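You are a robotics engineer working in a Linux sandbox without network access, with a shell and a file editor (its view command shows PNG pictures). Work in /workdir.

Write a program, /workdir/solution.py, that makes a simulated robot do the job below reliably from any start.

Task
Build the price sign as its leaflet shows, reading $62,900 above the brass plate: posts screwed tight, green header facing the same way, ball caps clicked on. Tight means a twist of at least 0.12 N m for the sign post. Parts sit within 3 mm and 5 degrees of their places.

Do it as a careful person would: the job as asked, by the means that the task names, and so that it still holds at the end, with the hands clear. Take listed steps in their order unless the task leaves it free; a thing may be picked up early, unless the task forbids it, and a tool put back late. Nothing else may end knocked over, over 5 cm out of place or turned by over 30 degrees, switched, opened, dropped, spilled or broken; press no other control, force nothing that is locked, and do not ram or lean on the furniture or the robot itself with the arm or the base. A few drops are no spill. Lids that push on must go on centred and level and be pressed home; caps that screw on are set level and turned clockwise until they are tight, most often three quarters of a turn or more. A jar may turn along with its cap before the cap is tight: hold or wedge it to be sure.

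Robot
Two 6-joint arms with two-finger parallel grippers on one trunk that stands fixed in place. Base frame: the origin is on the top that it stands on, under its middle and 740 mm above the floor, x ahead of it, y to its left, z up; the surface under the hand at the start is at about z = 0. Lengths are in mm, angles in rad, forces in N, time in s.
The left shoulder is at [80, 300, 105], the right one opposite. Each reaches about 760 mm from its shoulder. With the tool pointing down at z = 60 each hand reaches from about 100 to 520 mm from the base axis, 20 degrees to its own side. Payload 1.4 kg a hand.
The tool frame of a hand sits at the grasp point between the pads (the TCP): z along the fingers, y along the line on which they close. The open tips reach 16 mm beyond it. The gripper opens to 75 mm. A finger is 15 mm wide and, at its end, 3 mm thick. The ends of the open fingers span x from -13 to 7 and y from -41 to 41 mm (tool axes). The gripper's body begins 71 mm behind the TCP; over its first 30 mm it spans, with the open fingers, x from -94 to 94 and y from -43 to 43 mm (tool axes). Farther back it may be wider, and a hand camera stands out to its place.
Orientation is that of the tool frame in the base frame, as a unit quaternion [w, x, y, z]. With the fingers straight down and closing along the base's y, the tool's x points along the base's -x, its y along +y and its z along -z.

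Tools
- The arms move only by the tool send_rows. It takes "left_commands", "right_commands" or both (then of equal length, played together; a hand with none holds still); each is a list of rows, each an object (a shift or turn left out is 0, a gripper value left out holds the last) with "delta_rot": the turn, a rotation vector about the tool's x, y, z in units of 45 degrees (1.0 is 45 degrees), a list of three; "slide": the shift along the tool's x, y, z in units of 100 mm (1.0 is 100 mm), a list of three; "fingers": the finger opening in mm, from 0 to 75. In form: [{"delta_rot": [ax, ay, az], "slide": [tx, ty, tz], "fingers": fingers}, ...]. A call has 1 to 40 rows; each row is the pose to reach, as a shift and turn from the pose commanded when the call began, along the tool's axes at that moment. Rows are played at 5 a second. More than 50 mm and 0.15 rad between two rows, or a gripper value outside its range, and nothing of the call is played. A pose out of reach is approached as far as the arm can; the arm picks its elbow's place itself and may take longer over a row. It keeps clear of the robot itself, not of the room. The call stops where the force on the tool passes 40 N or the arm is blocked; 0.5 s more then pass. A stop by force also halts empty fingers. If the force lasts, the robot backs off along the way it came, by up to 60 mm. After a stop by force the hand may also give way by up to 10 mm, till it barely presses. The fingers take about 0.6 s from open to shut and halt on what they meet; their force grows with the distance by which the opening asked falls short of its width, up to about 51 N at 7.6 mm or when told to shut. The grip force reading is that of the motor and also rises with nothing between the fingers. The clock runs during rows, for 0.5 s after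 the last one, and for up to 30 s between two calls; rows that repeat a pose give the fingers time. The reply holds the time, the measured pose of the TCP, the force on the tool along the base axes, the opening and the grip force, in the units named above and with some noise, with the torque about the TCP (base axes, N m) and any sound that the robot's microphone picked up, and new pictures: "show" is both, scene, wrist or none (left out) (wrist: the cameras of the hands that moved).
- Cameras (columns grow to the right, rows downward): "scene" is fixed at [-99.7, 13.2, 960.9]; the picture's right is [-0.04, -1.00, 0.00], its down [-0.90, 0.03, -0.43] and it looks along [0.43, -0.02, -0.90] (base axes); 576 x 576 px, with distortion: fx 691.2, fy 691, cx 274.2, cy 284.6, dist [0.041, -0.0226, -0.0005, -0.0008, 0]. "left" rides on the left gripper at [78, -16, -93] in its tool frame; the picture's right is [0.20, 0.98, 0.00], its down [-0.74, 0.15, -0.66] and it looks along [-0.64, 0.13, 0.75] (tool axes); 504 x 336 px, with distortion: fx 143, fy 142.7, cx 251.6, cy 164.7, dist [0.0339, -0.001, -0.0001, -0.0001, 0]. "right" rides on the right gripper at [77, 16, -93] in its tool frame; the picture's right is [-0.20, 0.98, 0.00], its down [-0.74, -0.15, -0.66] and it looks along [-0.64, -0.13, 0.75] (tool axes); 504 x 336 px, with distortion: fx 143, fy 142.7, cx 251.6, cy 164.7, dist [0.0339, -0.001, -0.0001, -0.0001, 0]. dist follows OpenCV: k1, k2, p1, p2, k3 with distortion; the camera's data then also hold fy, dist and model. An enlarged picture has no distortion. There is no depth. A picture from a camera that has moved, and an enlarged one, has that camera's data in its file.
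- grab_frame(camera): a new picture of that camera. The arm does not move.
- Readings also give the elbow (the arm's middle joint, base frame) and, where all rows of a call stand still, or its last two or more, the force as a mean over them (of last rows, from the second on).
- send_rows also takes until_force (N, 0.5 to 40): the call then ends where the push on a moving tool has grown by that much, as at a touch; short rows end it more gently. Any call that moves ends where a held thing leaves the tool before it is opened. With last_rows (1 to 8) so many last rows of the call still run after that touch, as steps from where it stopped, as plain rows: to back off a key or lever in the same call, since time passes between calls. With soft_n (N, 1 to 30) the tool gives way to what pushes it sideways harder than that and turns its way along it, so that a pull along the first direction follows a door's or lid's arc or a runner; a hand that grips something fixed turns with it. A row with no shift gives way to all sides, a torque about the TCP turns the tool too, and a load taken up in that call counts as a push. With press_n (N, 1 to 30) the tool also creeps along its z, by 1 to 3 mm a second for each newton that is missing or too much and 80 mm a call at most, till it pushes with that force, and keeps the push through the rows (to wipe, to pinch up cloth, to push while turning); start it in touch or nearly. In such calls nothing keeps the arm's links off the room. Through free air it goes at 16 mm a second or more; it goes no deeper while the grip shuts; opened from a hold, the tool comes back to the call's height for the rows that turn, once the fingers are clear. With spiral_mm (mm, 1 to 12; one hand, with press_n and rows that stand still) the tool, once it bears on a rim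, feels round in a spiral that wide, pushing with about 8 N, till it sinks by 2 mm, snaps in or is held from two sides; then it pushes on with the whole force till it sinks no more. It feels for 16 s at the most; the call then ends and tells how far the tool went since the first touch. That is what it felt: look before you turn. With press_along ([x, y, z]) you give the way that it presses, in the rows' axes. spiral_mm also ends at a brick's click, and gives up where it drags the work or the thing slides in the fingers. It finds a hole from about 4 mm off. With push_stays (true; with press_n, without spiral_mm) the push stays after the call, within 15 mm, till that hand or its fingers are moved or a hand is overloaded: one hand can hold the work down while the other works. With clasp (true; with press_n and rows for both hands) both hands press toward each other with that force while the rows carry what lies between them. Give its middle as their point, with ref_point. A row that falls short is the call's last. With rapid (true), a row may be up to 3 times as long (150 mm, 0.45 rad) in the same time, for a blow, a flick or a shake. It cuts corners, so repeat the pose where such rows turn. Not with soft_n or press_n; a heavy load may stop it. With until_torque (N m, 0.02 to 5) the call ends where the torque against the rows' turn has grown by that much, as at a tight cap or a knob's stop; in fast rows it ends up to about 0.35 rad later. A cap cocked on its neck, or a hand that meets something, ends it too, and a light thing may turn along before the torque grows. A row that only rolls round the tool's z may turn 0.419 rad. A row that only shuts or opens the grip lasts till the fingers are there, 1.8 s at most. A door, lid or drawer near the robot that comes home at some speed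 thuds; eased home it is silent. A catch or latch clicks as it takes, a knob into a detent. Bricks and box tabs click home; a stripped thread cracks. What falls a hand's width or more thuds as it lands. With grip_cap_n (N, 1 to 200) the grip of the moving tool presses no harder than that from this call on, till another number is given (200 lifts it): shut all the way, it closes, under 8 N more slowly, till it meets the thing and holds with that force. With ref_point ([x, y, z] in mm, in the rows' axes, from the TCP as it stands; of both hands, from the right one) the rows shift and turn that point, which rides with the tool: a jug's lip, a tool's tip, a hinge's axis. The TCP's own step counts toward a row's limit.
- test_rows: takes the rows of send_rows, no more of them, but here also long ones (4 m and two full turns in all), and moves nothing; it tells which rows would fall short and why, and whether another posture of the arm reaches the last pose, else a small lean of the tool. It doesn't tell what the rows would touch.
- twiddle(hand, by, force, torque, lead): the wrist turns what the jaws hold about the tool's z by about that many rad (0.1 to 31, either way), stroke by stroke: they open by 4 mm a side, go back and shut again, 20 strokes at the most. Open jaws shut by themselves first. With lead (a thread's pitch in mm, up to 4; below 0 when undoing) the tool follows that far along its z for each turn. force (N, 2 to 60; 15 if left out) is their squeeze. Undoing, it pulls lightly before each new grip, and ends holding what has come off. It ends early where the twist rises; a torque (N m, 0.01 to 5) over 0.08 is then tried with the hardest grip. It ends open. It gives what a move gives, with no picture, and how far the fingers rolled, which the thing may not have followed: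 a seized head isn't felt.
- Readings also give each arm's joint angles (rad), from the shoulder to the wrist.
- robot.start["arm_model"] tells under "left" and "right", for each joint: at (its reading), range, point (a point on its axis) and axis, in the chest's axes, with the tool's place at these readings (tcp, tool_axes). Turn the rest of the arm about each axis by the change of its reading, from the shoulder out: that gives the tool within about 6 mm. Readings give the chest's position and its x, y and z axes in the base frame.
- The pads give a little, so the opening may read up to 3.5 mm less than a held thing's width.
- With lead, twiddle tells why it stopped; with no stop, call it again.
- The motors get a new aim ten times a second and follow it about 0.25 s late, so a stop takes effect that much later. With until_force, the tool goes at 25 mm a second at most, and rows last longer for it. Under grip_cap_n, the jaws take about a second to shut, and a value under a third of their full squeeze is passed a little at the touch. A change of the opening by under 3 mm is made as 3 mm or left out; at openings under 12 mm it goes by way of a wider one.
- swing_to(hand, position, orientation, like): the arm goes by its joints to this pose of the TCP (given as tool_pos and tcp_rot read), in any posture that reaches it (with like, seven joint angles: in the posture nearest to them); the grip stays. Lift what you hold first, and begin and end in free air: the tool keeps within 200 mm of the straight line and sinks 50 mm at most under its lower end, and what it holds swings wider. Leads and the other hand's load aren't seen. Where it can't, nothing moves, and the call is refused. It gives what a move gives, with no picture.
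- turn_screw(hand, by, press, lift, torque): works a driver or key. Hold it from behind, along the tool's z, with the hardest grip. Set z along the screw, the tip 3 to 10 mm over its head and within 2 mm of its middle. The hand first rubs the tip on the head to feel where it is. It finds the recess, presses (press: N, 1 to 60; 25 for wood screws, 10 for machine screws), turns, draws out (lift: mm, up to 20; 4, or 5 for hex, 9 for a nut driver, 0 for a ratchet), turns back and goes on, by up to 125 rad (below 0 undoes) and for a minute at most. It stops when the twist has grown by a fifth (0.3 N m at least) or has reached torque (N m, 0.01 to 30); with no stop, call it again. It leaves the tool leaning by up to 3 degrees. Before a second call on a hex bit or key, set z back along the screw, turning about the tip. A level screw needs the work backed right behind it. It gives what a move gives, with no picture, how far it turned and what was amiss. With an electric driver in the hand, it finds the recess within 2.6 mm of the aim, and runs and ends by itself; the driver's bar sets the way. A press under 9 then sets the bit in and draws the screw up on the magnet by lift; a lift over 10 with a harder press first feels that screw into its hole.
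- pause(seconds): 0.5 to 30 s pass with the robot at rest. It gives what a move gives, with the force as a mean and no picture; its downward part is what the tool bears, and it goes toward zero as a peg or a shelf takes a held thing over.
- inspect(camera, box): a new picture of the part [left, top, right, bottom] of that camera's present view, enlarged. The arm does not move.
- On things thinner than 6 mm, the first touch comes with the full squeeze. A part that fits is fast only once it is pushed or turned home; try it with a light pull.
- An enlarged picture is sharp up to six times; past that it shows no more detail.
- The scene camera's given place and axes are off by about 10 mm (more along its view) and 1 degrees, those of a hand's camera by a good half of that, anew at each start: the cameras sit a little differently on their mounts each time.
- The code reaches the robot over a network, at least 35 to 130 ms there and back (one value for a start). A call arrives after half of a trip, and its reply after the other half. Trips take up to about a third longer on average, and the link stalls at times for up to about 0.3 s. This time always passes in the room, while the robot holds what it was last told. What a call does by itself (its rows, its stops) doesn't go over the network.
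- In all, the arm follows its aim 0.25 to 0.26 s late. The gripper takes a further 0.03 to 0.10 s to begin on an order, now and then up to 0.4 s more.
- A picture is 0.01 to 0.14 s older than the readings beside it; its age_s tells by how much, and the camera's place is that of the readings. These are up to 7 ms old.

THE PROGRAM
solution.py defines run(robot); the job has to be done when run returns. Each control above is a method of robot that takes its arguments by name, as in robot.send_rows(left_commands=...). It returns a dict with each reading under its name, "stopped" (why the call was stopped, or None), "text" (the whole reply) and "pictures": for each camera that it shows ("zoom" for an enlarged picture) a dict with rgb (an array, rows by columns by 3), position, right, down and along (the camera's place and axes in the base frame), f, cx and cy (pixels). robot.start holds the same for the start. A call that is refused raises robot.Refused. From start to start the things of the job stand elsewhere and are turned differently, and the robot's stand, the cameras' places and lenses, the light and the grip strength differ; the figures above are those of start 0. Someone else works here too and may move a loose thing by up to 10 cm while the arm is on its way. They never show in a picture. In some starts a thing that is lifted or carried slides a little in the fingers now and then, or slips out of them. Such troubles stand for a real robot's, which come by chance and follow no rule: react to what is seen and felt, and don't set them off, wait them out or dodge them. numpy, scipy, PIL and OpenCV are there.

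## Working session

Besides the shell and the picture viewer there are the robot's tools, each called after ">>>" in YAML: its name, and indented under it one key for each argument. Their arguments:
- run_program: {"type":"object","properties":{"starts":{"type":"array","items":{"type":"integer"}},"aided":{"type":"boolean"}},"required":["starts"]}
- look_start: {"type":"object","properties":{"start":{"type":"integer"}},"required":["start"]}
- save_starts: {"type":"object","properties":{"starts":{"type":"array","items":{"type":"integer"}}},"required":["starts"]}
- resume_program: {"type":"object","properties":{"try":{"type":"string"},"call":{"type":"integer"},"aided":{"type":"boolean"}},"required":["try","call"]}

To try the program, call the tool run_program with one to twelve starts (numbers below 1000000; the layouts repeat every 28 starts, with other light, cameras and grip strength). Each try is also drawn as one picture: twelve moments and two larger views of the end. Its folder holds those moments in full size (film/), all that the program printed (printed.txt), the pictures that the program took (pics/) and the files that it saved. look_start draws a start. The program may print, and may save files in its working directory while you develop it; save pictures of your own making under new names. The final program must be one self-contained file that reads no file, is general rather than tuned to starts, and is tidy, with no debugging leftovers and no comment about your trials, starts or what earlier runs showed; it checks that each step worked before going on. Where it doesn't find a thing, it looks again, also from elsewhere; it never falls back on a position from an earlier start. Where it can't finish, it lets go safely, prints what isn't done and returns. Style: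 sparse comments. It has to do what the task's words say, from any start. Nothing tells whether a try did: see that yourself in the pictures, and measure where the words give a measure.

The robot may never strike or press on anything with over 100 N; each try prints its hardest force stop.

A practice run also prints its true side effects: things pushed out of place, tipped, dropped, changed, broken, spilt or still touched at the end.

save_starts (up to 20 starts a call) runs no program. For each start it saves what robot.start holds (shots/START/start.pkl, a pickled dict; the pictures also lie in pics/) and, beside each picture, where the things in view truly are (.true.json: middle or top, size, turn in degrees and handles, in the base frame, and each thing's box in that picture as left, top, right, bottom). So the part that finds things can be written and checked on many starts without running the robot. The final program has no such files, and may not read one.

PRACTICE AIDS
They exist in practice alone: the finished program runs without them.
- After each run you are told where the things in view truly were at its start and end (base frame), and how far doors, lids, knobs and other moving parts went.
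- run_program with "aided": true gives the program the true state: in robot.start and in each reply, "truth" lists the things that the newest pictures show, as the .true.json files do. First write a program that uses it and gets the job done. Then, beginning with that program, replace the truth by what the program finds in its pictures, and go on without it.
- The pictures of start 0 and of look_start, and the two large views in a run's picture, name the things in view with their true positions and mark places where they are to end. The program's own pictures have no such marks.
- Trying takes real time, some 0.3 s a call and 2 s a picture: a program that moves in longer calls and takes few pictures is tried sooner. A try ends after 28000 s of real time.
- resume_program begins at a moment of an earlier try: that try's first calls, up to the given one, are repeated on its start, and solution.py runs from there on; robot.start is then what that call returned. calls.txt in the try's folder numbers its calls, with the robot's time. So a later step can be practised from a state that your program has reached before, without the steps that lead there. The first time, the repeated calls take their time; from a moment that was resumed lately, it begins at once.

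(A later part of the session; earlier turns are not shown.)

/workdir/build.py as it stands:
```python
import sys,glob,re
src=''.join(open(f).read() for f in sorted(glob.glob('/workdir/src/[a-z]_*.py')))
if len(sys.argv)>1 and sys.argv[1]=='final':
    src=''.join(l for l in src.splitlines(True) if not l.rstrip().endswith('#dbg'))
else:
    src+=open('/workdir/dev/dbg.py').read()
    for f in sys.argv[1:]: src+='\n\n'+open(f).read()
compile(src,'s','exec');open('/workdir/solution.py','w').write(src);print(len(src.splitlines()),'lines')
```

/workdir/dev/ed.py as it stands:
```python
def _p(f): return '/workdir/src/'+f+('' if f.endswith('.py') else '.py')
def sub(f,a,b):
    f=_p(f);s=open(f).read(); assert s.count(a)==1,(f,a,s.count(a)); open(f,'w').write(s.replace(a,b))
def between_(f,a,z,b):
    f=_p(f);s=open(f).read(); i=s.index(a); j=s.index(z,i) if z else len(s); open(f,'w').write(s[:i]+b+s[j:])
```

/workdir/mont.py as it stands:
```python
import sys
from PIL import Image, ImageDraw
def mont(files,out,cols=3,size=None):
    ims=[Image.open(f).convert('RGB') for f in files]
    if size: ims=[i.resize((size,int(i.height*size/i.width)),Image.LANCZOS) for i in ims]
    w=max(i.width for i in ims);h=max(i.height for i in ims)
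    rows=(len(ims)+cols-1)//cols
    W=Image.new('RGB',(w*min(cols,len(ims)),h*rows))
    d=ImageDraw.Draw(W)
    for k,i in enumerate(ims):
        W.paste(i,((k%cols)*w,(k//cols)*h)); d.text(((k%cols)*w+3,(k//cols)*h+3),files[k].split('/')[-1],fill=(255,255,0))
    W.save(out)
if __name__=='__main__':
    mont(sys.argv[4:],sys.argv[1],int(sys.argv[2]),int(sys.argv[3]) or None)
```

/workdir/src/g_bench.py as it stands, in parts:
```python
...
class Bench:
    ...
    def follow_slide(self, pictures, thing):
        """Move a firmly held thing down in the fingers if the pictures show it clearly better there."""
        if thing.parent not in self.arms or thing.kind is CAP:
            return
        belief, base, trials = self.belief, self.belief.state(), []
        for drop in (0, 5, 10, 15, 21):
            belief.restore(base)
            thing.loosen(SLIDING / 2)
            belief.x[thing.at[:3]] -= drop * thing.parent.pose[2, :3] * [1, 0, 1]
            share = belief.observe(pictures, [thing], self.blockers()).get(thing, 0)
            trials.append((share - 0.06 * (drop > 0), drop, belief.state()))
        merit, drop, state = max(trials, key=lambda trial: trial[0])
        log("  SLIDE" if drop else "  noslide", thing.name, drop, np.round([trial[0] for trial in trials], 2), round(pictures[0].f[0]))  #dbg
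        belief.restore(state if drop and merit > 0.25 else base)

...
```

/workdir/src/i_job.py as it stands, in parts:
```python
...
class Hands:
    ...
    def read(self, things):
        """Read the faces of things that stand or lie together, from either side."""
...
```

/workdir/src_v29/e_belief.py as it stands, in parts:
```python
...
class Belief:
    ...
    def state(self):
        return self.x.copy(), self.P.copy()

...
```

```bash
cd /workdir && cat src/i_job.py
```

```text
# ---------------------------------------------------------------- looking and handling

TAPS = 20


class Landing:
    """The way of a held thing down to its site."""

    def __init__(self, bench, arm, site, spin):
        self.bench, self.arm, self.thing, self.site, self.spin = bench, arm, arm.held, site, spin
        self.watched = [self.thing] + [site.anchor] * (site.anchor is not bench.belief)

    def seat(self):
        return self.site.anchor.pose @ self.site.rel @ self.spin

    def tool(self, x=0., y=0., z=0., yaw=0.):
        """The tool's pose that holds the thing so far off its seat."""
        return shift(x, y, z) @ self.seat() @ turn(Z, yaw) @ inv(self.thing.rel)

    def offset(self):
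        return np.r_[(self.thing.pose - self.seat())[:3, 3], yaw_of(inv(self.seat()) @ self.thing.pose)]

    def look(self, may_have_slid=False):
        """Update the thing and its site's anchor from close by; tells which are amiss."""
        pic = self.bench.zoom(self.arm.camera, np.r_[self.thing.points(), apply(self.seat(), self.thing.shape.pts)], 3)
        if may_have_slid:
            self.bench.follow_slide([pic], self.thing)
        return self.bench.amiss(pic, self.watched)

    def jolt(self):
        for anchor in self.watched[1:]:
            anchor.loosen(on_table(1, 0.3))

    def entered(self):
        """Whether a picture shows the thing in its site's opening."""
        self.jolt()
        self.look()
        if self.arm.snapped or not self.site.entry:
            return True
        return self.height() < self.site.entry - 2 and not self.strayed()

    def descend(self, force, x=0., y=0., yaw=0., depth=4):
        """Go down till the thing bears with that force; returns how high above its seat it stays."""
        self.arm.move(self.tool(x, y, -depth, yaw), step=2.5, until_force=force)
        return self.height()

    def tap(self, x, y, yaw):
        """Lift the thing a little and set it down softly elsewhere."""
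        level = self.offset()[2]
        rows = [self.arm.row_to(self.tool(x, y, level + z, yaw)) for z in (6, 6, 6, 6, 3, 0.5, -2)]
        self.arm.send(between(np.eye(4), rows[0], 40) + rows[1:], bearing=True)

    def sinks_to(self, slack):
        """Press lightly; tells whether the thing is then down to slack above its seat."""
        self.arm.press(self.thing.pose[:3, 3], 6)
        return self.height() <= slack or self.arm.snapped

    def height(self):
        if self.arm.lost_hold():
            raise Trouble(f"the {self.thing.name} slipped from the fingers")
        log("  left", (self.offset() * [1, 1, 1, 57.3]).round(2), (self.arm.pose[:3, :3].T @ np.r_[self.offset()[:2], 0]).round(1))  #dbg
        return self.offset()[2]

    def strayed(self):
        return norm(self.offset()[:2]) > (8 if self.thing.kind.round else 12)

    def feel(self, slack):
        """Tap on the likeliest places of the opening in turn, till the thing is down to slack above its seat."""
        lever = self.thing.shape.pts[:, 0].max()
        guesses = self.bench.dice.normal(size=(800, 3)) * [1.5, 1.5, 0 if self.thing.kind.round else 0.8]
        odds, near = np.ones(len(guesses)), np.exp(-cdist(guesses, guesses, "sqeuclidean") / 1.5)
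        for _ in range(TAPS):
            odds *= 1 - 0.85 * np.exp(-((guesses - self.offset()[[0, 1, 3]] * [1, 1, lever]) ** 2).sum(1) / 1.3)
            self.tap(*guesses[(near @ odds).argmax()] / [1, 1, lever])
            if self.sinks_to(slack):
                return not self.strayed()
        return False

    def lower(self, slack=6.5):
        """Lower the thing, feeling for the opening if it stops short; tells whether it went in."""
        if not self.site.entry:
            return self.sinks_to(np.inf) and self.entered()
        if self.descend(6) > slack and not self.feel(slack):
            return False
        return self.descend(8, *self.offset()[[0, 1, 3]]) < slack + 3 and self.entered()


class Hands:
    """Looking, picking up and setting down."""

    def __init__(self, robot):
        self.bench = Bench(robot)
        self.planner = Planner(self.bench)

    def travel(self, arm, goal, fingers=None, margin=22, **options):
        if np.isnan(goal).any():
            raise Trouble(f"the place is out of the {arm.name} arm's reach")
        path = self.planner.route(arm, goal, max(arm.gap, fingers or 0), margin)
        reply = arm.follow(path, fingers=fingers, **options)
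        if reply["stopped"]:
            raise Trouble(f"the {arm.name} arm was stopped: {reply['stopped']}")
        return reply

    def go(self, arm, T, step=12, **options):
        reply = arm.move(T, step, **options)
        log("  err", (arm.pose - T)[:3, 3].round(2), (rotvec(inv(T) @ arm.pose) / DEG).round(2))  #dbg
        if reply["stopped"]:
            raise Trouble(f"the {arm.name} hand was stopped: {reply['stopped']}")
        if fell_short(reply) and norm((arm.pose - T)[:3, 3]) > 3:
            arm.barred.append(arm.inverse(T))
            raise Trouble(f"the {arm.name} arm fell short")

    def park(self, arm):
        if np.abs(arm.q - arm.rest).max() > 0.15:
            self.travel(arm, arm.rest)

    def wake(self):
        """Find each hand camera's place from its view of the fingers, and clear the scene camera's view."""
        for arm in self.bench.arms:
            self.look_at_fingers(arm)
            arm.follow([arm.q, self.planner.raised(arm, arm.q, 45), self.planner.raised(arm, arm.q, 130), arm.rest])

    def look_at_fingers(self, arm):
        fingers = list(arm.fingers.values())
        self.bench.observe([self.bench.zoom(arm.camera, np.vstack([f.points() for f in fingers]), border=1.4)], fingers)

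    def look(self, arm, things, pts=None, reply=None):
        """Update things with the hand's camera, in a zoom on pts or in the whole view; tells which are amiss."""
        bench = self.bench
        pic = bench.shoot(arm.camera, reply) if pts is None else bench.zoom(arm.camera, pts, most=3)
        return pic, bench.amiss(pic, things, wide=pts is None)

    def view(self, arm, things, pts, facing, but=()):
        """Go to where the hand's camera sees points from the side that they face, and take a close picture."""
        self.park(self.bench.other(arm))
        q = self.planner.vantage(arm, pts, facing, but=[*things, *but])
        if q is None:
            return None
        self.look(arm, [], reply=self.travel(arm, q, 55, margin=40, show="wrist"))
        return self.look(arm, things, pts)[0]

    def calibrate(self, arm):
        """Learn how an arm truly stands beside its readings, from overhead views of the plinth and the rack."""
        bench, wanted = self.bench, 3
        self.park(bench.other(arm))
        arm.doubt(0.5)
        for thing, near in zip([bench.plinth, bench.rack] * 3, (280, 230, 170, 300, 220, 250)):
            q = self.planner.vantage(arm, thing.points(), near=near, margin=60, but=bench.things)
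            if q is None:
                continue
            pic = bench.shoot(arm.camera, self.travel(arm, q, margin=50, show="wrist"))
            before = bench.belief.state()
            if bench.observe([pic], bench.landmarks(True)).get(thing, 0) < 0.6:
                bench.belief.restore(before)
            elif not (wanted := wanted - 1):
                return

    def arms_for(self, pts):
        return sorted(self.bench.arms, key=lambda arm: norm(arm.chain.points[0] - pts.mean(0)))

    def examine(self, thing):
        """Fit a thing anew that has turned up after it was lost, till close views from two sides agree."""
        bench, spot = self.bench, apply(thing.pose, thing.shape.centre)
        pts = apply(thing.pose, thing.shape.pts + 18 * np.sign(thing.shape.pts - thing.shape.centre))
        for arm in bench.arms:
            self.park(arm)
        pictures = [bench.zoom(bench.scene, pts)]
        guesses = bench.guesses(pictures[0], spot, [thing.kind], thing)
        for side in (X, Y, -Y, -X):
            facing = unit(Z + 0.7 * side)
            views = (self.view(arm, [], pts, facing, bench.things) for arm in self.arms_for(pts) if not arm.held)
            if pic := next(filter(None, views), None):
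                guesses += bench.guesses(pic, spot, [thing.kind], thing)
                bench.pin(pic)
                pictures.append(pic)
                if bench.adopt([thing], guesses, pictures, bench.located()):
                    return
        if len(pictures) > 1:
            thing.parent = thing.sign = None

    def seek(self, pic):
        lost = [thing for thing in self.bench.lost() if thing.kind.grasps and not thing.parent]
        self.bench.search(pic)
        for thing in lost:
            if thing.located:
                self.examine(thing)

    def survey(self):
        """Bring the places of all things up to date: from the scene camera, and from the hands where that fails."""
        bench = self.bench
        for arm in bench.arms:
            self.park(arm)
        pic = bench.shoot(bench.scene)
        bench.forget_moved(pic)
        self.seek(pic)
        lost = [thing.former_place[:2] for thing in bench.lost()]
        for x, y in 2 * lost + [(x, y) for y in (330, 110, -110, -330) for x in (160, 400)]:
            if all(thing.located for thing in bench.things[1:]):
                return
            pts = np.array([x, y, 20.]) + 70 * np.array([X, Y, -X, -Y])
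            arm = self.arms_for(pts)[0]
            self.park(bench.other(arm))
            q = self.planner.vantage(arm, pts, near=200, margin=90, but=bench.things)
            if q is not None:
                self.seek(self.look(arm, [], reply=self.travel(arm, q, margin=90, show="wrist"))[0])

    def read(self, things):
        """Read the faces of things that stand or lie together, from either side."""
        bench = self.bench
        for side, rank in itertools.product((1, -1), (0, 1)):
            things = [thing for thing in things if thing.located and thing.sign is None]
            if not things:
                return
            pts = np.vstack([apply(thing.pose, [(x, 0, z) for x in (-21, 21) for z in (14, 66)]) for thing in things])
            arm, facing = self.arms_for(pts)[rank], -side * things[0].pose[:3, 1]
            if facing[2] > -0.5 and not arm.held and (pic := self.view(arm, things, pts, facing, bench.tiles)):
                for thing in things:
                    bench.read(pic, thing)
                self.look_at_fingers(arm)

    def find_plate(self):
        """Make the plinth's front the side that bears the brass plate."""
        bench, plinth = self.bench, self.bench.plinth

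        def plate():
            return apply(plinth.pose, [(x, -36, z) for x in (-50, 50) for z in (10, 24)])

        if bench.shows_plate(bench.zoom(bench.scene, plate())):
            return
        plain = []
        for side in ("far", "near"):
            plinth.redefine(turn(Z, np.pi))
            views = (self.view(arm, [plinth], plate(), -plinth.pose[:3, 1]) for arm in self.arms_for(plate()))
            if pic := next(filter(None, views), None):
                if bench.shows_plate(pic):
                    return
                plain.append(side)
        if len(plain) != 1:
            raise Trouble("the brass plate was not found")
        if plain == ["near"]:
            plinth.redefine(turn(Z, np.pi))

    def surround(self, thing, arm, k, hold):
        """Bring the open fingers round a thing."""
        thing.grasp, grasp = k, thing.kind.grasps[k]
        log("PICK", thing.name, thing.sign, arm.name, k, thing.pose[:3, 3].round(1))  #dbg

        def goal():
            return thing.pose @ hold.spin @ grasp.pose

        def above():
            return self.planner.above(arm, goal(), thing.points())

        reply = self.travel(arm, arm.inverse(above()), grasp.gap, show="wrist")
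        if thing.parent is self.bench.belief:
            thing.loosen(on_table(1, 30 / thing.shape.radius))
        amiss = self.look(arm, [thing], reply=reply)[1]
        self.go(arm, above())
        if self.look(arm, [thing], thing.points())[1] and amiss:
            thing.seen = False
            raise Trouble(f"the {thing.name} is not where it was")
        self.go(arm, goal(), 8, until_force=15)
        self.look(arm, [thing], thing.points())
        self.go(arm, goal())

    def close_on(self, thing, arm):
        grasp = thing.kind.grasps[thing.grasp]
        arm.grip(0, grip_cap_n=200)
        if not grasp.width - 4.5 < arm.gap < grasp.width + 2:
            arm.grip(grasp.gap)
            raise Trouble(f"the fingers did not close on the {thing.name}")

    def leave(self, thing, arm):
        """Open the fingers, lift the hand and look back at a thing."""
        arm.grip(thing.kind.grasps[thing.grasp].gap)
        arm.move(self.planner.above(arm, arm.pose, thing.points()), 12)
        thing.seen = not self.look(arm, [thing], thing.points())[1]

    def pick(self, thing, arm, k, hold):
        grasp = thing.kind.grasps[k]
        try:
            self.surround(thing, arm, k, hold)
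            self.close_on(thing, arm)
        except Trouble:
            arm.missed.append(hold.stages[0])
            thing.seen = False
            raise
        for hand in self.bench.arms:
            hand.snapped = False
        rel = squeezed(inv(arm.pose) @ thing.pose @ hold.spin, grasp) @ inv(hold.spin)
        thing.attach(arm, rel, ROLLING / 3 if thing.kind is CAP else GRIPPED, grasp.back * Z)
        arm.held, thing.site, start = thing, None, arm.pose
        self.go(arm, shift(*hold.out[0]) @ start, 8)
        if hold.out[1][:2].any():
            self.go(arm, shift(*hold.out[1]) @ start)
        if thing.kind is CAP:
            self.look(arm, [thing], thing.points())

    def put(self, arm, site, hold, fit=Landing.lower):
        bench, thing, landing = self.bench, arm.held, Landing(self.bench, arm, site, hold.spin)
        log("PUT", thing.name, arm.name, landing.seat()[:3, 3].round(1))  #dbg
        reply = self.travel(arm, arm.inverse(landing.tool(*hold.out[1])), show="wrist")
        amiss = self.look(arm, landing.watched, reply=reply)[1]
        self.go(arm, landing.tool(*hold.out[1]))
        if hold.out[1][:2].any():
            self.go(arm, landing.tool(*hold.out[0]))
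        if site.anchor in landing.look(may_have_slid=True) and site.anchor in amiss:
            raise Trouble(f"the {site.anchor.name} is not where it was")
        for _ in range(2):
            for height in (8, 3.5):
                self.go(arm, landing.tool(z=site.entry + height), hold=1, until_force=20)
                landing.look()
            if fit(landing):
                break
            self.go(arm, shift(z=max(8, site.entry + 16 - landing.height())) @ arm.pose, 6)
            thing.loosen(bench.freedom(thing) / 2)
            landing.jolt()
            landing.look(may_have_slid=True)
        else:
            raise Trouble(f"the {thing.name} would not go into its place")
        log("  rel", untwist(inv(landing.seat()) @ thing.pose).round(2))  #dbg
< truncated lines 324-326 >
..., seat, IN_SLOT + doubts(0, 0, 1, 0, 0, 0))
        else:
            thing.attach(bench.belief, shift(*landing.offset()[:2]) @ site.settled @ hold.spin, on_table(1.5, 2))
        arm.held, thing.site = None, site
        self.leave(thing, arm)

    @staticmethod
    def attainable(arm, *holds):
        """Ask the robot about the poses that holds go through, and bar those that it cannot take."""
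        blocked = [q for hold in holds for q in hold.stages if not arm.reaches(q)]
        arm.barred += blocked
        log("BARRED" if blocked else "", blocked)  #dbg
        return not blocked

    def identify(self, thing, sign):
        """Read a thing anew that was lost; one that hides its face has to wait till it stands elsewhere."""
        if thing.sign != sign:
            self.read([thing])
        if thing.sign not in (sign, None):
            raise Trouble(f"the {thing.name} is not the one sought")

    def bring(self, thing, site, fit=Landing.lower):
        """Take a thing to a site, setting it down and taking it anew on the way where the arm needs that."""
        bench, transfer = self.bench, Transfer(self.planner, thing)
        trusted, sign = thing.parent not in bench.arms, thing.sign or thing.former_sign
        for _ in range(30):
            if held := thing.parent in bench.arms:
                starts = {(thing.parent, thing.grasp): 0}
                known = thing.sign == sign
                plan = transfer.onward(site, starts, known and trusted) or transfer.onward(site, starts, known)
            else:
                self.identify(thing, sign)
                holds = self.planner.pickups(thing)
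                plan, trusted = transfer.onward(site, prices(holds), thing.sign == sign), True
            if plan is None:
                break
            (arm, k), stop, hold = plan
            self.park(bench.other(arm))
            if not self.attainable(arm, hold, *([] if held else [holds[arm, k]])):
                continue
            if not held:
                self.pick(thing, arm, k, holds[arm, k])
                continue
            self.put(arm, stop, hold, fit if stop is site else Landing.lower)
            if stop is site:
                return
            if not thing.seen:
                raise Trouble(f"the {thing.name} did not stay where it was set down")
        raise Trouble(f"no way was found to bring the {thing.name} to its place")

    def return_to(self, thing):
        """Bring the fingers round a part that is in its place, as upright as may be; returns the arm."""
        place = thing, thing.pose, 0, thing.site.grasps, True
        holds = self.planner.holds(*place) or self.planner.holds(*place, SLACK)
        for arm, k in sorted(holds, key=lambda key: holds[key].cost + 20 * thing.kind.grasps[key[1]].pose[2, 2]):
            self.park(self.bench.other(arm))
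            if self.attainable(arm, holds[arm, k]):
                self.surround(thing, arm, k, holds[arm, k])
                return arm
        raise Trouble(f"the {thing.name} is out of reach")

    def back_off(self):
        """Note what has left the fingers and lift the hands clear."""
        reply = self.bench.robot.pause(seconds=1)
        for arm in self.bench.arms:
            arm.take(reply)
            if arm.lost_hold():
                log("DROPPED", arm.held.name)  #dbg
                arm.held.lose()
                arm.held = None
            if arm.pose[2, 3] < 150:
                arm.follow([arm.q, self.planner.raised(arm, arm.q, 35)])

    def let_go(self, arm):
        """Set down what a hand holds: upright on a free place or, failing that, as it hangs in the fingers."""
        thing = arm.held
        self.park(self.bench.other(arm))
        with contextlib.suppress(Trouble):
            plan = Transfer(self.planner, thing).aside((arm, thing.grasp))
            if plan and self.attainable(arm, plan[2]):
                return self.put(arm, *plan[1:])
        self.back_off()
        if arm.held:
            with contextlib.suppress(Trouble):
                self.travel(arm, self.planner.clearing(arm))
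            for _ in range(5):
                height = thing.points()[:, 2].min()
                if height < 0 or arm.move(shift(z=-min(height + 4, 80)) @ arm.pose, 4, until_force=6)["stopped"]:
                    break
            thing.attach(self.bench.belief, thing.pose, on_table(3, 5))
            arm.held = None
            self.leave(thing, arm)
            thing.lose()


def squeezed(rel, grasp):
    """A part's pose in the tool once the pads have centred it and laid it along themselves."""
    wanted = inv(grasp.pose)
    off = untwist(rel @ inv(wanted))
    return twist(off * [1, 0, 1, 0, 1, 0]) @ wanted


# ---------------------------------------------------------------- the job

TWIST = 0.2

Step = namedtuple("Step", "name parts sign site fit fasten", defaults=[Landing.lower, None])


class Job(Hands):
    def __init__(self, robot):
        super().__init__(robot)
        self.steps, self.done, self.front_known = list(self.leaflet()), {}, False

    def leaflet(self):
        """The steps in the leaflet's order."""
        bench, plinth = self.bench, self.bench.plinth
        ends, shoulder = (("left", -STUD_X), ("right", STUD_X)), POST_FOOT + POST_SHOULDER
        for k, sign in enumerate(PRICE):
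            site = Site(plinth, plinth_slot(k), PLINTH_TOP - SLOT_FLOOR, FROM_THE_HEAD)
            yield Step(f"tile {k + 1}", bench.tiles, sign, site)
        for name, x in ends:
            site = Site(plinth, shift(x, 0, POST_FOOT), 11.5, [0])
            yield Step(f"{name} post", bench.posts, None, site, self.start_thread, self.tighten)
        yield Step("header", [bench.header], HEADING, Site(plinth, shift(z=shoulder), 24))
        for name, x in ends:
            site = Site(plinth, shift(x, 0, shoulder + BAR), 12)
            yield Step(f"{name} cap", bench.caps, None, site, self.push_on, self.click)

    def roll_range(self, arm, gap, sense):
        """How far the hand can roll one way without meeting anything."""
        angles = sense * np.arange(0.12, np.pi, 0.12)
        q, strain = self.planner.strain(arm, np.array([arm.pose @ turn(Z, angle) for angle in angles]))
        free = np.isfinite(strain) & (self.planner.room(arm, q, gap, self.bench.posts, slack=SLACK) > 0)
        return arm.rollable(angles[:np.argmin(np.r_[free, False])])

    def spin_on(self, arm):
        """A quick stroke with a light grip, which slips before the thread can suffer."""
        arm.grip(0, grip_cap_n=12)
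        before = arm.read_q[5]  #dbg
        arm.roll(self.roll_range(arm, 20, 1), until_torque=0.1)
        log("  SPIN", round(arm.read_q[5] - before, 2))  #dbg

    def meets_torque(self, arm):
        """A short, slow stroke with the grip as it is; tells whether the twist rose."""
        before = arm.read_q[5]  #dbg
        stopped = arm.roll(min(0.5, self.roll_range(arm, 20, 1)), 0.04, until_torque=TWIST)["stopped"]
        log("  STROKE", round(arm.read_q[5] - before, 2), bool(stopped), round(yaw_of(self.bench.plinth.pose) / DEG, 1))  #dbg
        return "torque" in (stopped or "")

    def start_thread(self, landing):
        if seated := landing.lower(slack=8.5):
            self.spin_on(landing.arm)
            landing.jolt()
            landing.look()
        return seated

    def tighten(self, post):
        """Turn a post stroke by stroke until two slow strokes with the hardest grip meet the torque."""
        site, plinth = post.site, self.bench.plinth
        post.attach(plinth, site.rel @ shift(z=3), SCREWED * [1, 1, 3, 1, 1, 1])
        arm = self.return_to(post)
        for _ in range(24):
            arm.roll(self.roll_range(arm, 32, -1), fingers=32)
            plinth.loosen(on_table(1, 0.3))
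            post.loosen(doubts(0, 0, 1.5, 0, 0, 0))
            self.look(arm, [post], np.r_[post.points(), apply(post.pose, 45 * np.array([X, Y, -X, -Y]))])
            axis = plinth.pose @ site.rel @ shift(z=70) @ DOWN
            self.go(arm, axis @ turn(Z, yaw_of(inv(axis) @ arm.pose)), hold=1)
            self.close_on(post, arm)
            log("  POSTZ", (post.rel - site.rel)[2, 3].round(2))  #dbg
            if self.meets_torque(arm) and self.meets_torque(arm):
                break
            self.spin_on(arm)
            arm.grip(32)
        else:
            raise Trouble("the post did not get tight")
        plinth.loosen(on_table(1, 0.5))
        self.leave(post, arm)

    @staticmethod
    def press_home(arm, cap):
        for force in (11, 16, 21, 26):
            if not arm.snapped:
                arm.press(cap.pose[:3, 3], force)

    def push_on(self, landing):
        landing.descend(6, depth=-9)
        if seated := landing.sinks_to(8) or landing.feel(8):
            self.press_home(landing.arm, landing.thing)
        return (seated or landing.arm.snapped) and landing.entered()

    def click(self, cap):
        """Press a cap home with a fresh, straight grip, unless it was heard to snap on."""
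        for attempt in range(3):
            if any(arm.snapped for arm in self.bench.arms):
                return
            if attempt == 2:
                raise Trouble("the cap did not click")
            arm = self.return_to(cap)
            self.close_on(cap, arm)
            self.press_home(arm, cap)
            cap.loosen(doubts(0, 0, 3, 0, 0, 0))
            self.bench.plinth.loosen(on_table(1, 0.3))
            self.leave(cap, arm)

    def make_room(self, cap):
        """Move a cap aside early if the growing sign would shut it in."""
        planner = self.planner

        def costs():
            return prices(planner.pickups(cap))

        now = costs()
        planner.foreseen = [(step.parts[0].shape, step.site.anchor.pose @ step.site.rel) for step in self.steps[:-2]]
        shut_in = now and min(costs().values(), default=np.inf) > min(now.values()) + 4
        sites = [step.site for step in self.steps[-2:]]
        site = min(sites, key=lambda site: norm((site.anchor.pose @ site.rel - cap.pose)[:3, 3]))
        plan = shut_in and Transfer(planner, cap).onward(site, now, direct=False)
        planner.foreseen = []
        if plan:
            self.bring(cap, plan[1])

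    def choose(self, step):
        free = [part for part in step.parts
                if part.located and (part.sign or part.former_sign) == step.sign and part not in self.done.values()]
        if not free:
            raise Trouble("the part was not found")
        place = (step.site.anchor.pose @ step.site.rel)[:3, 3]
        return min(free, key=lambda part: (part.parent not in self.bench.arms, norm(part.pose[:3, 3] - place)))

    def perform(self, step):
        part = self.choose(step)
        if part.site is not step.site:
            self.bring(part, step.site, step.fit)
        if step.fasten:
            step.fasten(part)
        log("  FINAL", untwist(inv(step.site.rel) @ part.rel).round(2))  #dbg
        self.confirm(part)
        self.done[step.name] = part

    def confirm(self, part):
        """Check that a part sits in its place; one that was missed there is first looked for from elsewhere."""
        pts = apply(part.pose, part.shape.centre + part.shape.radius / 4 * np.array([X, -X, Z, -Z]))
        for arm in self.arms_for(pts):
            if not part.seen:
                log("  MISSED", part.name)  #dbg
                part.loosen(doubts(0.5, 0.5, 3, 1, 1, 1))
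                pic = self.view(arm, [], pts, Z, self.bench.things)
                part.seen = pic and not self.look(arm, [part], part.points())[1]
        if not part.seen:
            part.lose()
            raise Trouble(f"the {part.name} is not in its place")
        if (part.rel - part.site.rel)[2, 3] > 5:
            part.site = None
            raise Trouble(f"the {part.name} is not fully home")

    def review(self):
        """With the hands clear, look over all that is built."""
        bench = self.bench
        for arm in bench.arms:
            self.park(arm)
        parts = list(self.done.values())
        pic = bench.zoom(bench.scene, np.vstack([part.points() for part in parts]))
        shares = bench.check([pic], [bench.plinth], parts)
        for name, part in list(self.done.items()):
            part.seen = shares.get(part, 1) > SEEN
            del self.done[name]
            self.confirm(part)
            self.done[name] = part

    def prepare(self):
        """Find the things, and learn what is still unknown about their faces."""
        bench = self.bench
        self.survey()
        if not (bench.plinth.located and bench.rack.located):
            raise Trouble("the plinth and the rack were not both found")
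        for arm in bench.arms:
            self.calibrate(arm)
        if not self.front_known:
            self.find_plate()
            self.front_known = True
        for left in (True, False):
            self.read([tile for tile in bench.tiles if tile.parent is bench.rack and (tile.rel[0, 3] < 0) == left])
        for thing in (*bench.tiles, bench.header):
            if thing.parent is bench.belief and not thing.former_sign:
                self.read([thing])
        log("SIGNS", [tile.sign for tile in bench.tiles], bench.header.sign)  #dbg
        for cap in bench.caps:
            if cap.parent is bench.belief and not self.done:
                self.make_room(cap)

    def undone(self):
        return [step for step in self.steps if step.name not in self.done]

    def build(self):
        """Work through the steps; after a setback, look at everything anew and go on."""
        setbacks = Counter()
        self.wake()
        while setbacks[len(self.done)] < 8:
            try:
                self.back_off()
                if setbacks[len(self.done)] > 1:
                    self.empty_hands()
                self.prepare()
                for step in self.undone():
                    log("STEP", step.name)  #dbg
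                    self.perform(step)
                return self.review()
            except (Trouble, self.bench.robot.Refused) as trouble:
                log("TROUBLE", trouble)  #dbg
                print(f"Setback with {len(self.done)} steps done: {trouble}")
                setbacks[len(self.done)] += 1

    def empty_hands(self):
        for arm in self.bench.arms:
            if arm.held:
                self.let_go(arm)

    def finish(self):
        """Leave the hands empty and clear."""
        self.back_off()
        self.empty_hands()
        for arm in self.bench.arms:
            with contextlib.suppress(Trouble):
                self.park(arm)


def run(robot):
    robot = Recorder(robot)  #dbg
    job = Job(robot)
    for stage in (job.build, job.finish):
        try:
            stage()
        except Exception as error:
            traceback.print_exc()  #dbg
            print(f"Broke off: {error!r}")
    undone = [step.name for step in job.undone()]
    print("Not done: " + ", ".join(undone) if undone else "The sign is built.")
```

```bash
cd /workdir && cat src/f_arm.py; grep -h "SLIDE" runs/029_*/log.txt | head -30
```

```text
# ---------------------------------------------------------------- an arm

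class Arm:
    """One arm: its readings, how it truly stands beside them, and its moves. Poses and angles are true ones."""

    PLAY, located = 0.0015, True
    STIFFNESS, WRIST_TORQUE = np.repeat([500., 20.], 3), 1.6

    def __init__(self, robot, belief, side):
        self.robot, self.belief, self.name = robot, belief, side
        self.chain = Chain(robot.start, side)
        self.offset, self.sag, self.play = (belief.enrol(6) for _ in range(3))
        self.base = Frame(belief)
        self.base.attach(belief, np.eye(4), 0, self.chain.points[0] * (1, 1, 0))
        self.doubt(1)
        self.fingers = {s: Thing(belief, kind) for s, kind in FINGERS.items()}
        self.read_q = self.held = self.cache = self.aim = None
        self.barred, self.missed, self.snapped = [], [], False
        self.take(robot.start)
        self.camera = Camera(belief, side, robot.start["pictures"][side], self)
        outward = flat(*self.chain.points[0, :2], np.sign(self.chain.points[0, 1]) * 70 * DEG)
        self.rest = self.chain.inverse(outward @ shift(350, 0, 260) @ DOWN @ turn(Y, -40 * DEG))

    def doubt(self, share):
        """Add that share of the first doubt about how the arm stands."""
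        self.base.loosen(share * doubts(5, 5, 4, 0.8, 0.8, 0.3))
        for at, sigma in ((self.offset, np.repeat([0.008, 0.028], 3)), (self.sag, 0.006), (self.play, self.PLAY)):
            self.belief.fade(at, 1, share * sigma)

    def take(self, reply):
        def reading(key):
            return np.array(reply[f"{self.name}_{key}"], float)

        self.gap, self.force, self.moment = float(reading("finger_gap")), reading("wrist_force"), reading("moment")
        self.angles = reading("joint angles")[Chain.JOINTS]
        self.stand(pose(Rotation.from_quat(np.roll(reading("tcp_rot"), -1)).as_matrix(), reading("tool_pos")))
        self.aim = self.read
        heard = str(reply.get("heard", ""))
        self.snapped = "snap" in heard or self.snapped and "pop" not in heard
        for s, finger in self.fingers.items():
            finger.attach(self, shift(y=s * self.gap / 2), 0)
        return reply

    def stand(self, read):
        q = self.chain.inverse(read)
        q = q if np.abs(q - self.angles).max() < 0.08 else self.angles
        if self.read_q is not None:
            keep = np.exp(-np.abs(q - self.read_q) / 0.5 - norm(q - self.read_q) / 2)
            self.belief.fade(self.play, keep, self.PLAY * np.sqrt(1 - keep ** 2))
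        self.read, self.read_q, self.load = read, q, self.loads(q)

    def loads(self, q):
        """The weight's lever on each joint, roughly 1 at full reach."""
        T, points, axes = self.chain.forward(q)
        masses = [(T[..., :3, :3] @ [-40, 0, -110] + T[..., :3, 3], 6),
                  ((points[..., 2, :] + points[..., 3, :]) / 2, 3), ((points[..., 1, :] + points[..., 2, :]) / 2, 2)]
        return sum((np.cross(at[..., None, :] - points, -Z) * axes).sum(-1) * (np.arange(6) < joints)
                   for at, joints in masses) / 400

    def bend(self, load):
        x = self.belief.x
        return x[self.offset] + x[self.sag] * load + x[self.play]

    @property
    def q(self):
        return self.read_q + self.bend(self.load)

    def forward(self, q):
        return self.chain.forward(q, self.base.pose)

    def inverse(self, T):
        return self.chain.inverse(inv(self.base.pose) @ T)

    def stance(self):
        key = np.r_[self.q, self.belief.x[self.base.at]]
        if self.cache is None or (self.cache[0] != key).any():
            self.cache = key, self.forward(self.q), {}
        return self.cache[1]

    @property
    def pose(self):
        return self.stance()[0]

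    def rates(self):
        _, points, axes = self.stance()
        screws = np.c_[np.cross(points, axes), axes].T
        J = self.base.rates()
        J[:, self.offset], J[:, self.sag], J[:, self.play] = screws, screws * self.load, screws
        return J

    def readings_for(self, q):
        return q - self.bend(self.loads(q - self.bend(self.load)))

    def margin(self, q):
        return self.chain.margin(self.readings_for(q))

    def tool_balls(self, gap):
        """Centres and radii of balls that enclose the gripper, for each opening; the fingers come first."""
        fingers = np.r_[FINGER_BALLS * [1, -1, 1, 1], FINGER_BALLS]
        balls = np.vstack([fingers, PALM_BALLS, [*self.camera.rel[:3, 3], 23]])
        opening = np.pad(np.sign(fingers[:, 1:2]) * Y / 2, ((0, len(balls) - len(fingers)), (0, 0)))
        return balls[:, :3] + np.asarray(gap)[..., None, None] * opening, balls[:, 3]

    def balls(self, q, gap):
        """Centres and radii of balls that enclose the gripper and the links."""
        (T, points, _), (tool, radii) = self.forward(q), self.tool_balls(gap)
        links = [points[..., j, :] * (1 - t) + points[..., j + 1, :] * t
                 for j, steps in ((1, 4), (2, 5), (3, 2), (4, 1)) for t in np.arange(steps) / steps][1:]
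        return np.concatenate([apply_each(T, tool), np.stack(links, -2)], -2), np.r_[radii, np.full(len(links), 48)]

    def own_room(self, q, centres, radii):
        """How far balls are from the arm's own upper link, column and foot plate."""
        points = self.forward(q)[1]
        foot, gaps = points[:, :1] * (1, 1, 0), []
        for a, b, radius in ((points[:, 1:2], points[:, 2:3], 38), (foot, points[:, 1:2], 52),
                             (foot + 20 * X - 85 * Y, foot + 20 * X + 85 * Y, 28)):
            t = np.clip(((centres - a) * (b - a)).sum(-1) / ((b - a) ** 2).sum(-1), 0, 1)
            gaps.append(norm(centres - a - t[..., None] * (b - a), axis=-1) - radii - radius)
        return np.min(gaps, (0, 2))

    def hides(self, _, eye, pts):
        self.stance()
        if self.gap not in self.cache[2]:
            self.cache[2][self.gap] = self.balls(self.q, self.gap)
        centres, radii = self.cache[2][self.gap]
        keep = (radii > 8) & (norm(centres - eye, axis=1) > radii + 20)
        return passes_near(eye, pts, centres[keep], radii[keep] + 0.008 * norm(centres[keep] - eye, axis=1))

    def commands(self, rows, **extra):
        return {f"{self.name}_commands": [{"delta_rot": (rotvec(D) * 4 / np.pi).tolist(),
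                                           "slide": (D[:3, 3] / 100).tolist(), **extra} for D in rows]}

    def send(self, rows, fingers=None, bearing=False, **options):
        """Play rows, given as poses relative to the aim: where the tool tends to come to rest under its command.

        With bearing, something below may keep the tool from getting down to its aim.
        """
        extra = {} if fingers is None else {"fingers": float(np.clip(fingers, 0, 75))}
        aim = self.aim @ rows[-1]
        reply = self.take(self.robot.send_rows(**self.commands(rows, **extra), **options))
        short = shift(z=(aim - self.read)[2, 3])
        if "row's line" in (reply["stopped"] or ""):
            self.aim = inv(short) @ aim
        elif not (reply["stopped"] or fell_short(reply)):
            share = min(1, 0.3 + norm(untwist(rows[-1]) * np.repeat([1, 200], 3)) / 80)
            self.aim = blend(aim, short @ self.read if bearing else self.read, share)
        log(f"  {self.name} {len(rows)} rows", options, "at", self.pose[:3, 3].round(1), "F", self.force, "M", self.moment, "gap", self.gap, reply["stopped"], reply["clock"])  #dbg
        return reply

    def roll_rows(self, angles):
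        """Rows that turn the tool about its true z, and keep the push that it exerts."""
        rows = self.rows_to(self.inverse(np.array([self.pose @ turn(Z, angle) for angle in (0, *angles)])))
        return inv(rows[0]) @ rows[1:]

    def rollable(self, angles):
        """The last of these turns about the tool's z that the robot can make."""
        if len(angles):
            text = self.robot.test_rows(**self.commands(self.roll_rows(angles)))["text"]
            short = re.search(r"fall short: row (\d+)", text)
            angles = angles[:int(short[1]) - 1] if short else angles
        return angles[-1] if len(angles) else 0.

    def reaches(self, q):
        rows = self.rows_to(np.linspace(self.q, q, 21)[1:])
        return "no clear posture" not in self.robot.test_rows(**self.commands(rows))["text"]

    def rows_to(self, qs):
        model = self.chain.forward(self.read_q)[0]
        return inv(self.aim) @ self.read @ inv(model) @ self.chain.forward(self.readings_for(qs))[0]

    def follow(self, path, **options):
        """Go through a list of joint angles; returns the last reply."""
        fine = np.vstack([np.linspace(a, b, int(np.abs(b - a).max() / 0.01) + 2) for a, b in zip(path, path[1:])])
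        change = np.diff(self.chain.forward(fine)[0], axis=0)
        steps = np.maximum(norm(change[:, :3, 3], axis=1) / 32, norm(change[:, :3, :3], axis=(1, 2)) / 0.15)
        way = np.r_[0, np.cumsum(steps)]
        count = int(way[-1]) + 1
        marks = np.r_[np.linspace(0, way[-1], count + 1)[1:-1], way[-1] - min(0.3, way[-1] / count / 2), way[-1]]
        qs = np.stack([np.interp(marks, way, angles) for angles in fine.T], 1)
        parts = np.array_split(qs, (len(qs) - 1) // 24 + 1)
        for part in parts:
            rows = self.rows_to(part)
            rows = np.concatenate([between(np.eye(4), rows[0], 40), rows[1:]])
            reply = self.send(rows, **{k: v for k, v in options.items() if k != "show" or part is parts[-1]})
            if reply["stopped"]:
                break
        return reply

    def row_to(self, T):
        row = self.rows_to(self.inverse(T))
        return inv(self.pose) @ T if np.isnan(row).any() else row

    def move(self, T, step=25., hold=0, **options):
        """Go straight to a pose nearby."""
        goal = self.row_to(T)
        return self.send(between(np.eye(4), goal, step) + [goal] * hold, **options)

    def press(self, point, force):
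        """Push straight down at a point for as long as it sinks, then ease off.

        The soft joints are led past their angles by as much as that force bends them.
        """
        (start, points, axes), sunk = self.stance(), 0
        levers = (np.cross(point - points, -Z) * axes).sum(1) / 1000
        lead = levers * min(force, self.WRIST_TORQUE / np.abs(levers[3:]).max()) / self.STIFFNESS
        for _ in range(8):
            goal = self.rows_to(self.inverse(shift(z=-sunk - 2) @ start) + lead)
            aim = self.aim @ goal
            if not self.send(between(np.eye(4), goal, 4) + [goal])["stopped"]:
                self.aim = aim
            before, sunk = sunk, (start - self.pose)[2, 3]
            log("  press", force, (self.pose - start)[:3, 3].round(1))  #dbg
            if self.snapped or sunk - before < 0.6 or norm((start - self.pose)[:2, 3]) > 5:
                break
        self.move(shift(z=-sunk) @ start, bearing=True)

    def grip(self, gap, **options):
        return self.send([np.eye(4)] * 3, fingers=gap, **options)

    def roll(self, angle, step=0.14, **options):
        return self.send(self.roll_rows(np.linspace(0, angle, int(abs(angle) / step) + 2)[1:]), **options)

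    def lost_hold(self):
        return self.held is not None and self.gap < self.held.kind.grasps[self.held.grasp].width - 5


def fell_short(reply):
    return "out of reach" in reply["text"]


def between(A, B, step):
    """Poses from just after A to B, at most step mm apart."""
    count = int(max(norm(B[:3, 3] - A[:3, 3]) / step, norm(rotvec(inv(A) @ B)) / 0.12)) + 1
    return [blend(A, B, t) for t in np.arange(1, count + 1) / count]
  SLIDE header 15 [0.61 0.54 0.58 0.7 ]
  SLIDE tile 15 [0.27 0.35 0.35 0.41]
  SLIDE tile 5 [0.85 0.91 0.83 0.75]
  SLIDE header 5 [0.85 0.91 0.88 0.79]
  SLIDE tile 5 [0.86 0.87 0.71 0.72]
```

```bash
cd /workdir && grep -n "SLIDE header 15" -B12 -A40 runs/029_start235/log.txt | cut -c1-210
```

```text
1916-  saw {'header': 0.47}
1917-  saw {'header': 0.47}
1918-  saw {'header': 0.47}
1919-  RETRIED header 0.49 [0.49, 0.45, 0.47, 0.47, 0.45, 0.45, 0.45, 0.47, 0.47, 0.47] 1.1
1920-  snap 178 right
1921-   #713 send_rows right joints allow a turn about the tool's z of: [2.443, -1.745]
1922-  right 1 rows {} at [120.4   1.2  73.5] F [-0.9 -2.7 -2.8] M [ 0.05 -0.01 -0.02] gap 7.4 None 865.0
1923-  err [ 0.41  1.18 -0.89] [ 0.25 -0.32 -0.07]
1924-  saw {'header': 0.61}
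1925-  saw {'header': 0.6}
1926-  saw {'header': 0.64}
1927-  saw {'header': 0.76}
1928:  SLIDE header 15 [0.61 0.54 0.58 0.7 ]
1929-  saw {'header': 0.79, 'plinth': 0.98, 'rack': 0.94, 'post': 0.74}
1930-  snap 179 right
1931-   #715 send_rows right joints allow a turn about the tool's z of: [2.443, -1.745]
1932-  right 2 rows {'until_force': 20} at [119.4   1.2  82.2] F [-1.  -2.8 -2.6] M [0.02 0.03 0.  ] gap 7.4 None 866.6
1933-  err [-0.57  0.27  0.67] [-0.33 -0.41 -0.09]
1934-  saw {'header': 0.84, 'plinth': 1.0, 'rack': 0.98, 'post': 0.86}
1935-  snap 180 right
1936-   #717 send_rows right joints allow a turn about the tool's z of: [2.443, -1.745]
1937-  right 2 rows {'until_force': 20} at [119.7   2.3  78.2] F [ 0.1  0.4 -0.5] M [0.   0.04 0.  ] gap 7.4 None 868.0
1938-  err [-0.26  1.3   1.11] [-0.02 -0.1  -0.14]
1939-  saw {'header': 0.77, 'plinth': 0.84, 'rack': 0.99, 'post': 0.83}
1940-  snap 181 right
1941-   #719 send_rows right joints allow a turn about the tool's z of: [2.443, -1.745]
1942-  right 3 rows {} at [120.1   5.4  73.6] F [ 0.2 -0.4 -0.9] M [-0.01 -0.01  0.03] gap 7.4 None 869.5
1943-  press 6 [ 0.3  3.1 -4.1]
1944-   #720 send_rows right joints allow a turn about the tool's z of: [2.443, -1.745]
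1945-  right 3 rows {} at [120.2   5.6  69.7] F [ 0.3 -0.3  2. ] M [0.34 0.03 0.01] gap 7.4 None 870.7
1946-  press 6 [ 0.4  3.3 -8. ]
1947-   #721 send_rows right joints allow a turn about the tool's z of: [2.443, -1.745]
1948-  right 2 rows {} at [120.6   5.2  66.1] F [-1.  -0.5  2.5] M [0.41 0.01 0.03] gap 7.4 None 871.6
1949-  press 6 [  0.8   2.9 -11.7]
1950-   #722 send_rows right joints allow a turn about the tool's z of: [2.443, -1.745]
1951-  right 2 rows {} at [120.4   5.6  62.8] F [ 0.9 -0.9  2. ] M [0.36 0.04 0.03] gap 7.4 None 872.6
1952-  press 6 [  0.6   3.3 -15. ]
1953-   #723 send_rows right joints allow a turn about the tool's z of: [2.443, -1.745]
1954-  right 2 rows {} at [120.8   5.6  61.6] F [0.6 5.4 9. ] M [-0.16  0.17 -0.02] gap 7.4 None 873.6
1955-  press 6 [  1.    3.2 -16.2]
1956-   #724 send_rows right joints allow a turn about the tool's z of: [2.443, -1.745]
1957-  right 2 rows {} at [120.9   5.5  61.3] F [ 1.   4.8 12.3] M [-0.14  0.19 -0.04] gap 7.4 None 874.6
1958-  press 6 [  1.1   3.2 -16.5]
1959-   #725 send_rows right joints allow a turn about the tool's z of: [2.443, -1.745]
1960-  right 1 rows {} at [120.1   4.2  62.2] F [1.6 5.5 4.4] M [-0.21  0.1  -0.01] gap 7.4 None 875.4
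1961-  left [  0.32   4.23 -11.4    0.12] [-4.2 -0.4 -0.2]
1962-  saw {'header': 0.56, 'plinth': 0.75, 'rack': 0.92, 'post': 0.94}
1963-  snap 182 right
1964-  saw {'plinth': 0.75, 'rack': 0.92, 'post': 0.94}
1965-  snap 183 right
1966-  saw {'header': 0.56}
1967-  saw {'header': 0.79}
1968-  saw {'header': 0.79}
```

```bash
cd /workdir && ls runs/029_start235/s17[5-9].jpg runs/029_start235/s18[0-4].jpg && python3 mont.py v/a.png 3 500 runs/029_start235/s17[6-9].jpg runs/029_start235/s18[0-4].jpg
```

```text
runs/029_start235/s175.jpg
runs/029_start235/s176.jpg
runs/029_start235/s177.jpg
runs/029_start235/s178.jpg
runs/029_start235/s179.jpg
runs/029_start235/s180.jpg
runs/029_start235/s181.jpg
runs/029_start235/s182.jpg
runs/029_start235/s183.jpg
runs/029_start235/s184.jpg
```

View /workdir/v/a.png

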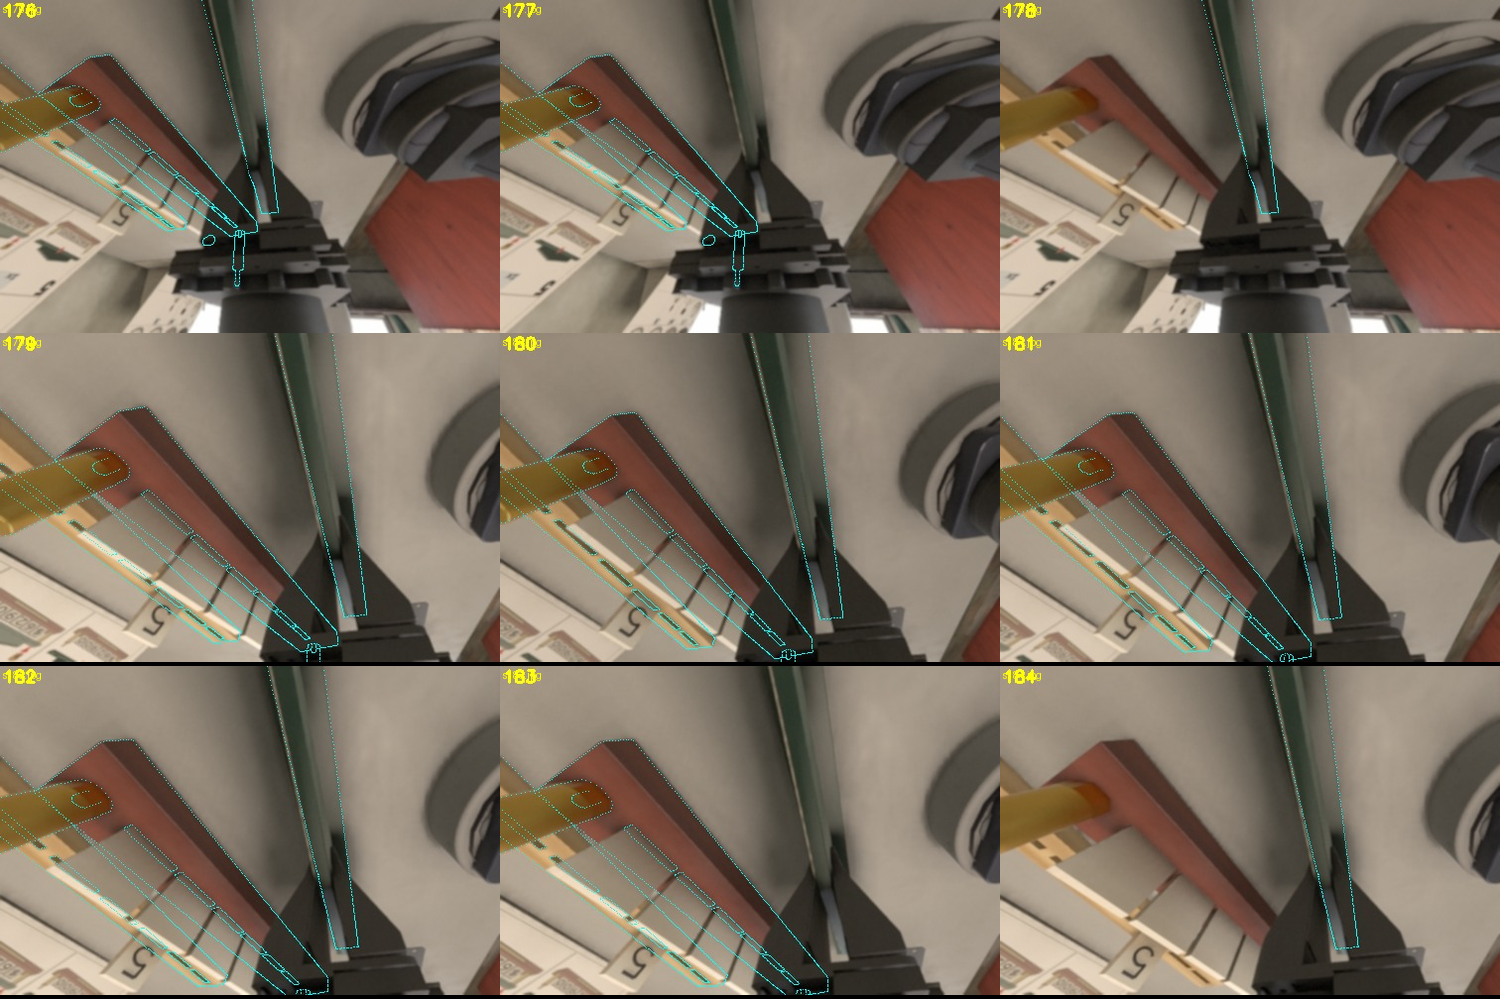

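```bash
cd /workdir && python3 - <<'E'
exec(open('/workdir/dev/ed.py').read())
sub('g_bench', """            trials.append((share - 0.06 * (drop > 0), drop, belief.state()))
""", """            handicap = 0.06 + 0.012 * drop * trials[0][0] if drop else 0
            trials.append((share - handicap, drop, belief.state()))
""")
E
python3 build.py && export OMP_NUM_THREADS=1 OPENBLAS_NUM_THREADS=1 && (timeout 400 python3 dev/fake.py "[4,13]" 2>&1 | tail -6 &  timeout 400 python3 dev/fake.py "[17,26]" 2>&1 | tail -6; wait)
```

```text
2569 lines
17 tL0 tR8 tL1 tL0 tR6 tL0 pL0 pR0 hL8 hL11 cL10 cR5 sim 653 cpu 30
26 tR5 tR5 tR5 tL1 tR5 tL3 pL0 pR0 hR10 cL5 cR6 sim 614 cpu 39
4 cL12 tL1 tR6 tR6 tL1 tR6 tL3 pL0 pR0 hR10 cL8 cR5 sim 649 cpu 37
13 tL0 tR6 tR6 tL0 tR5 tL1 pL0 pR0 hL9 hL3 cL5 cR9 sim 663 cpu 34
```

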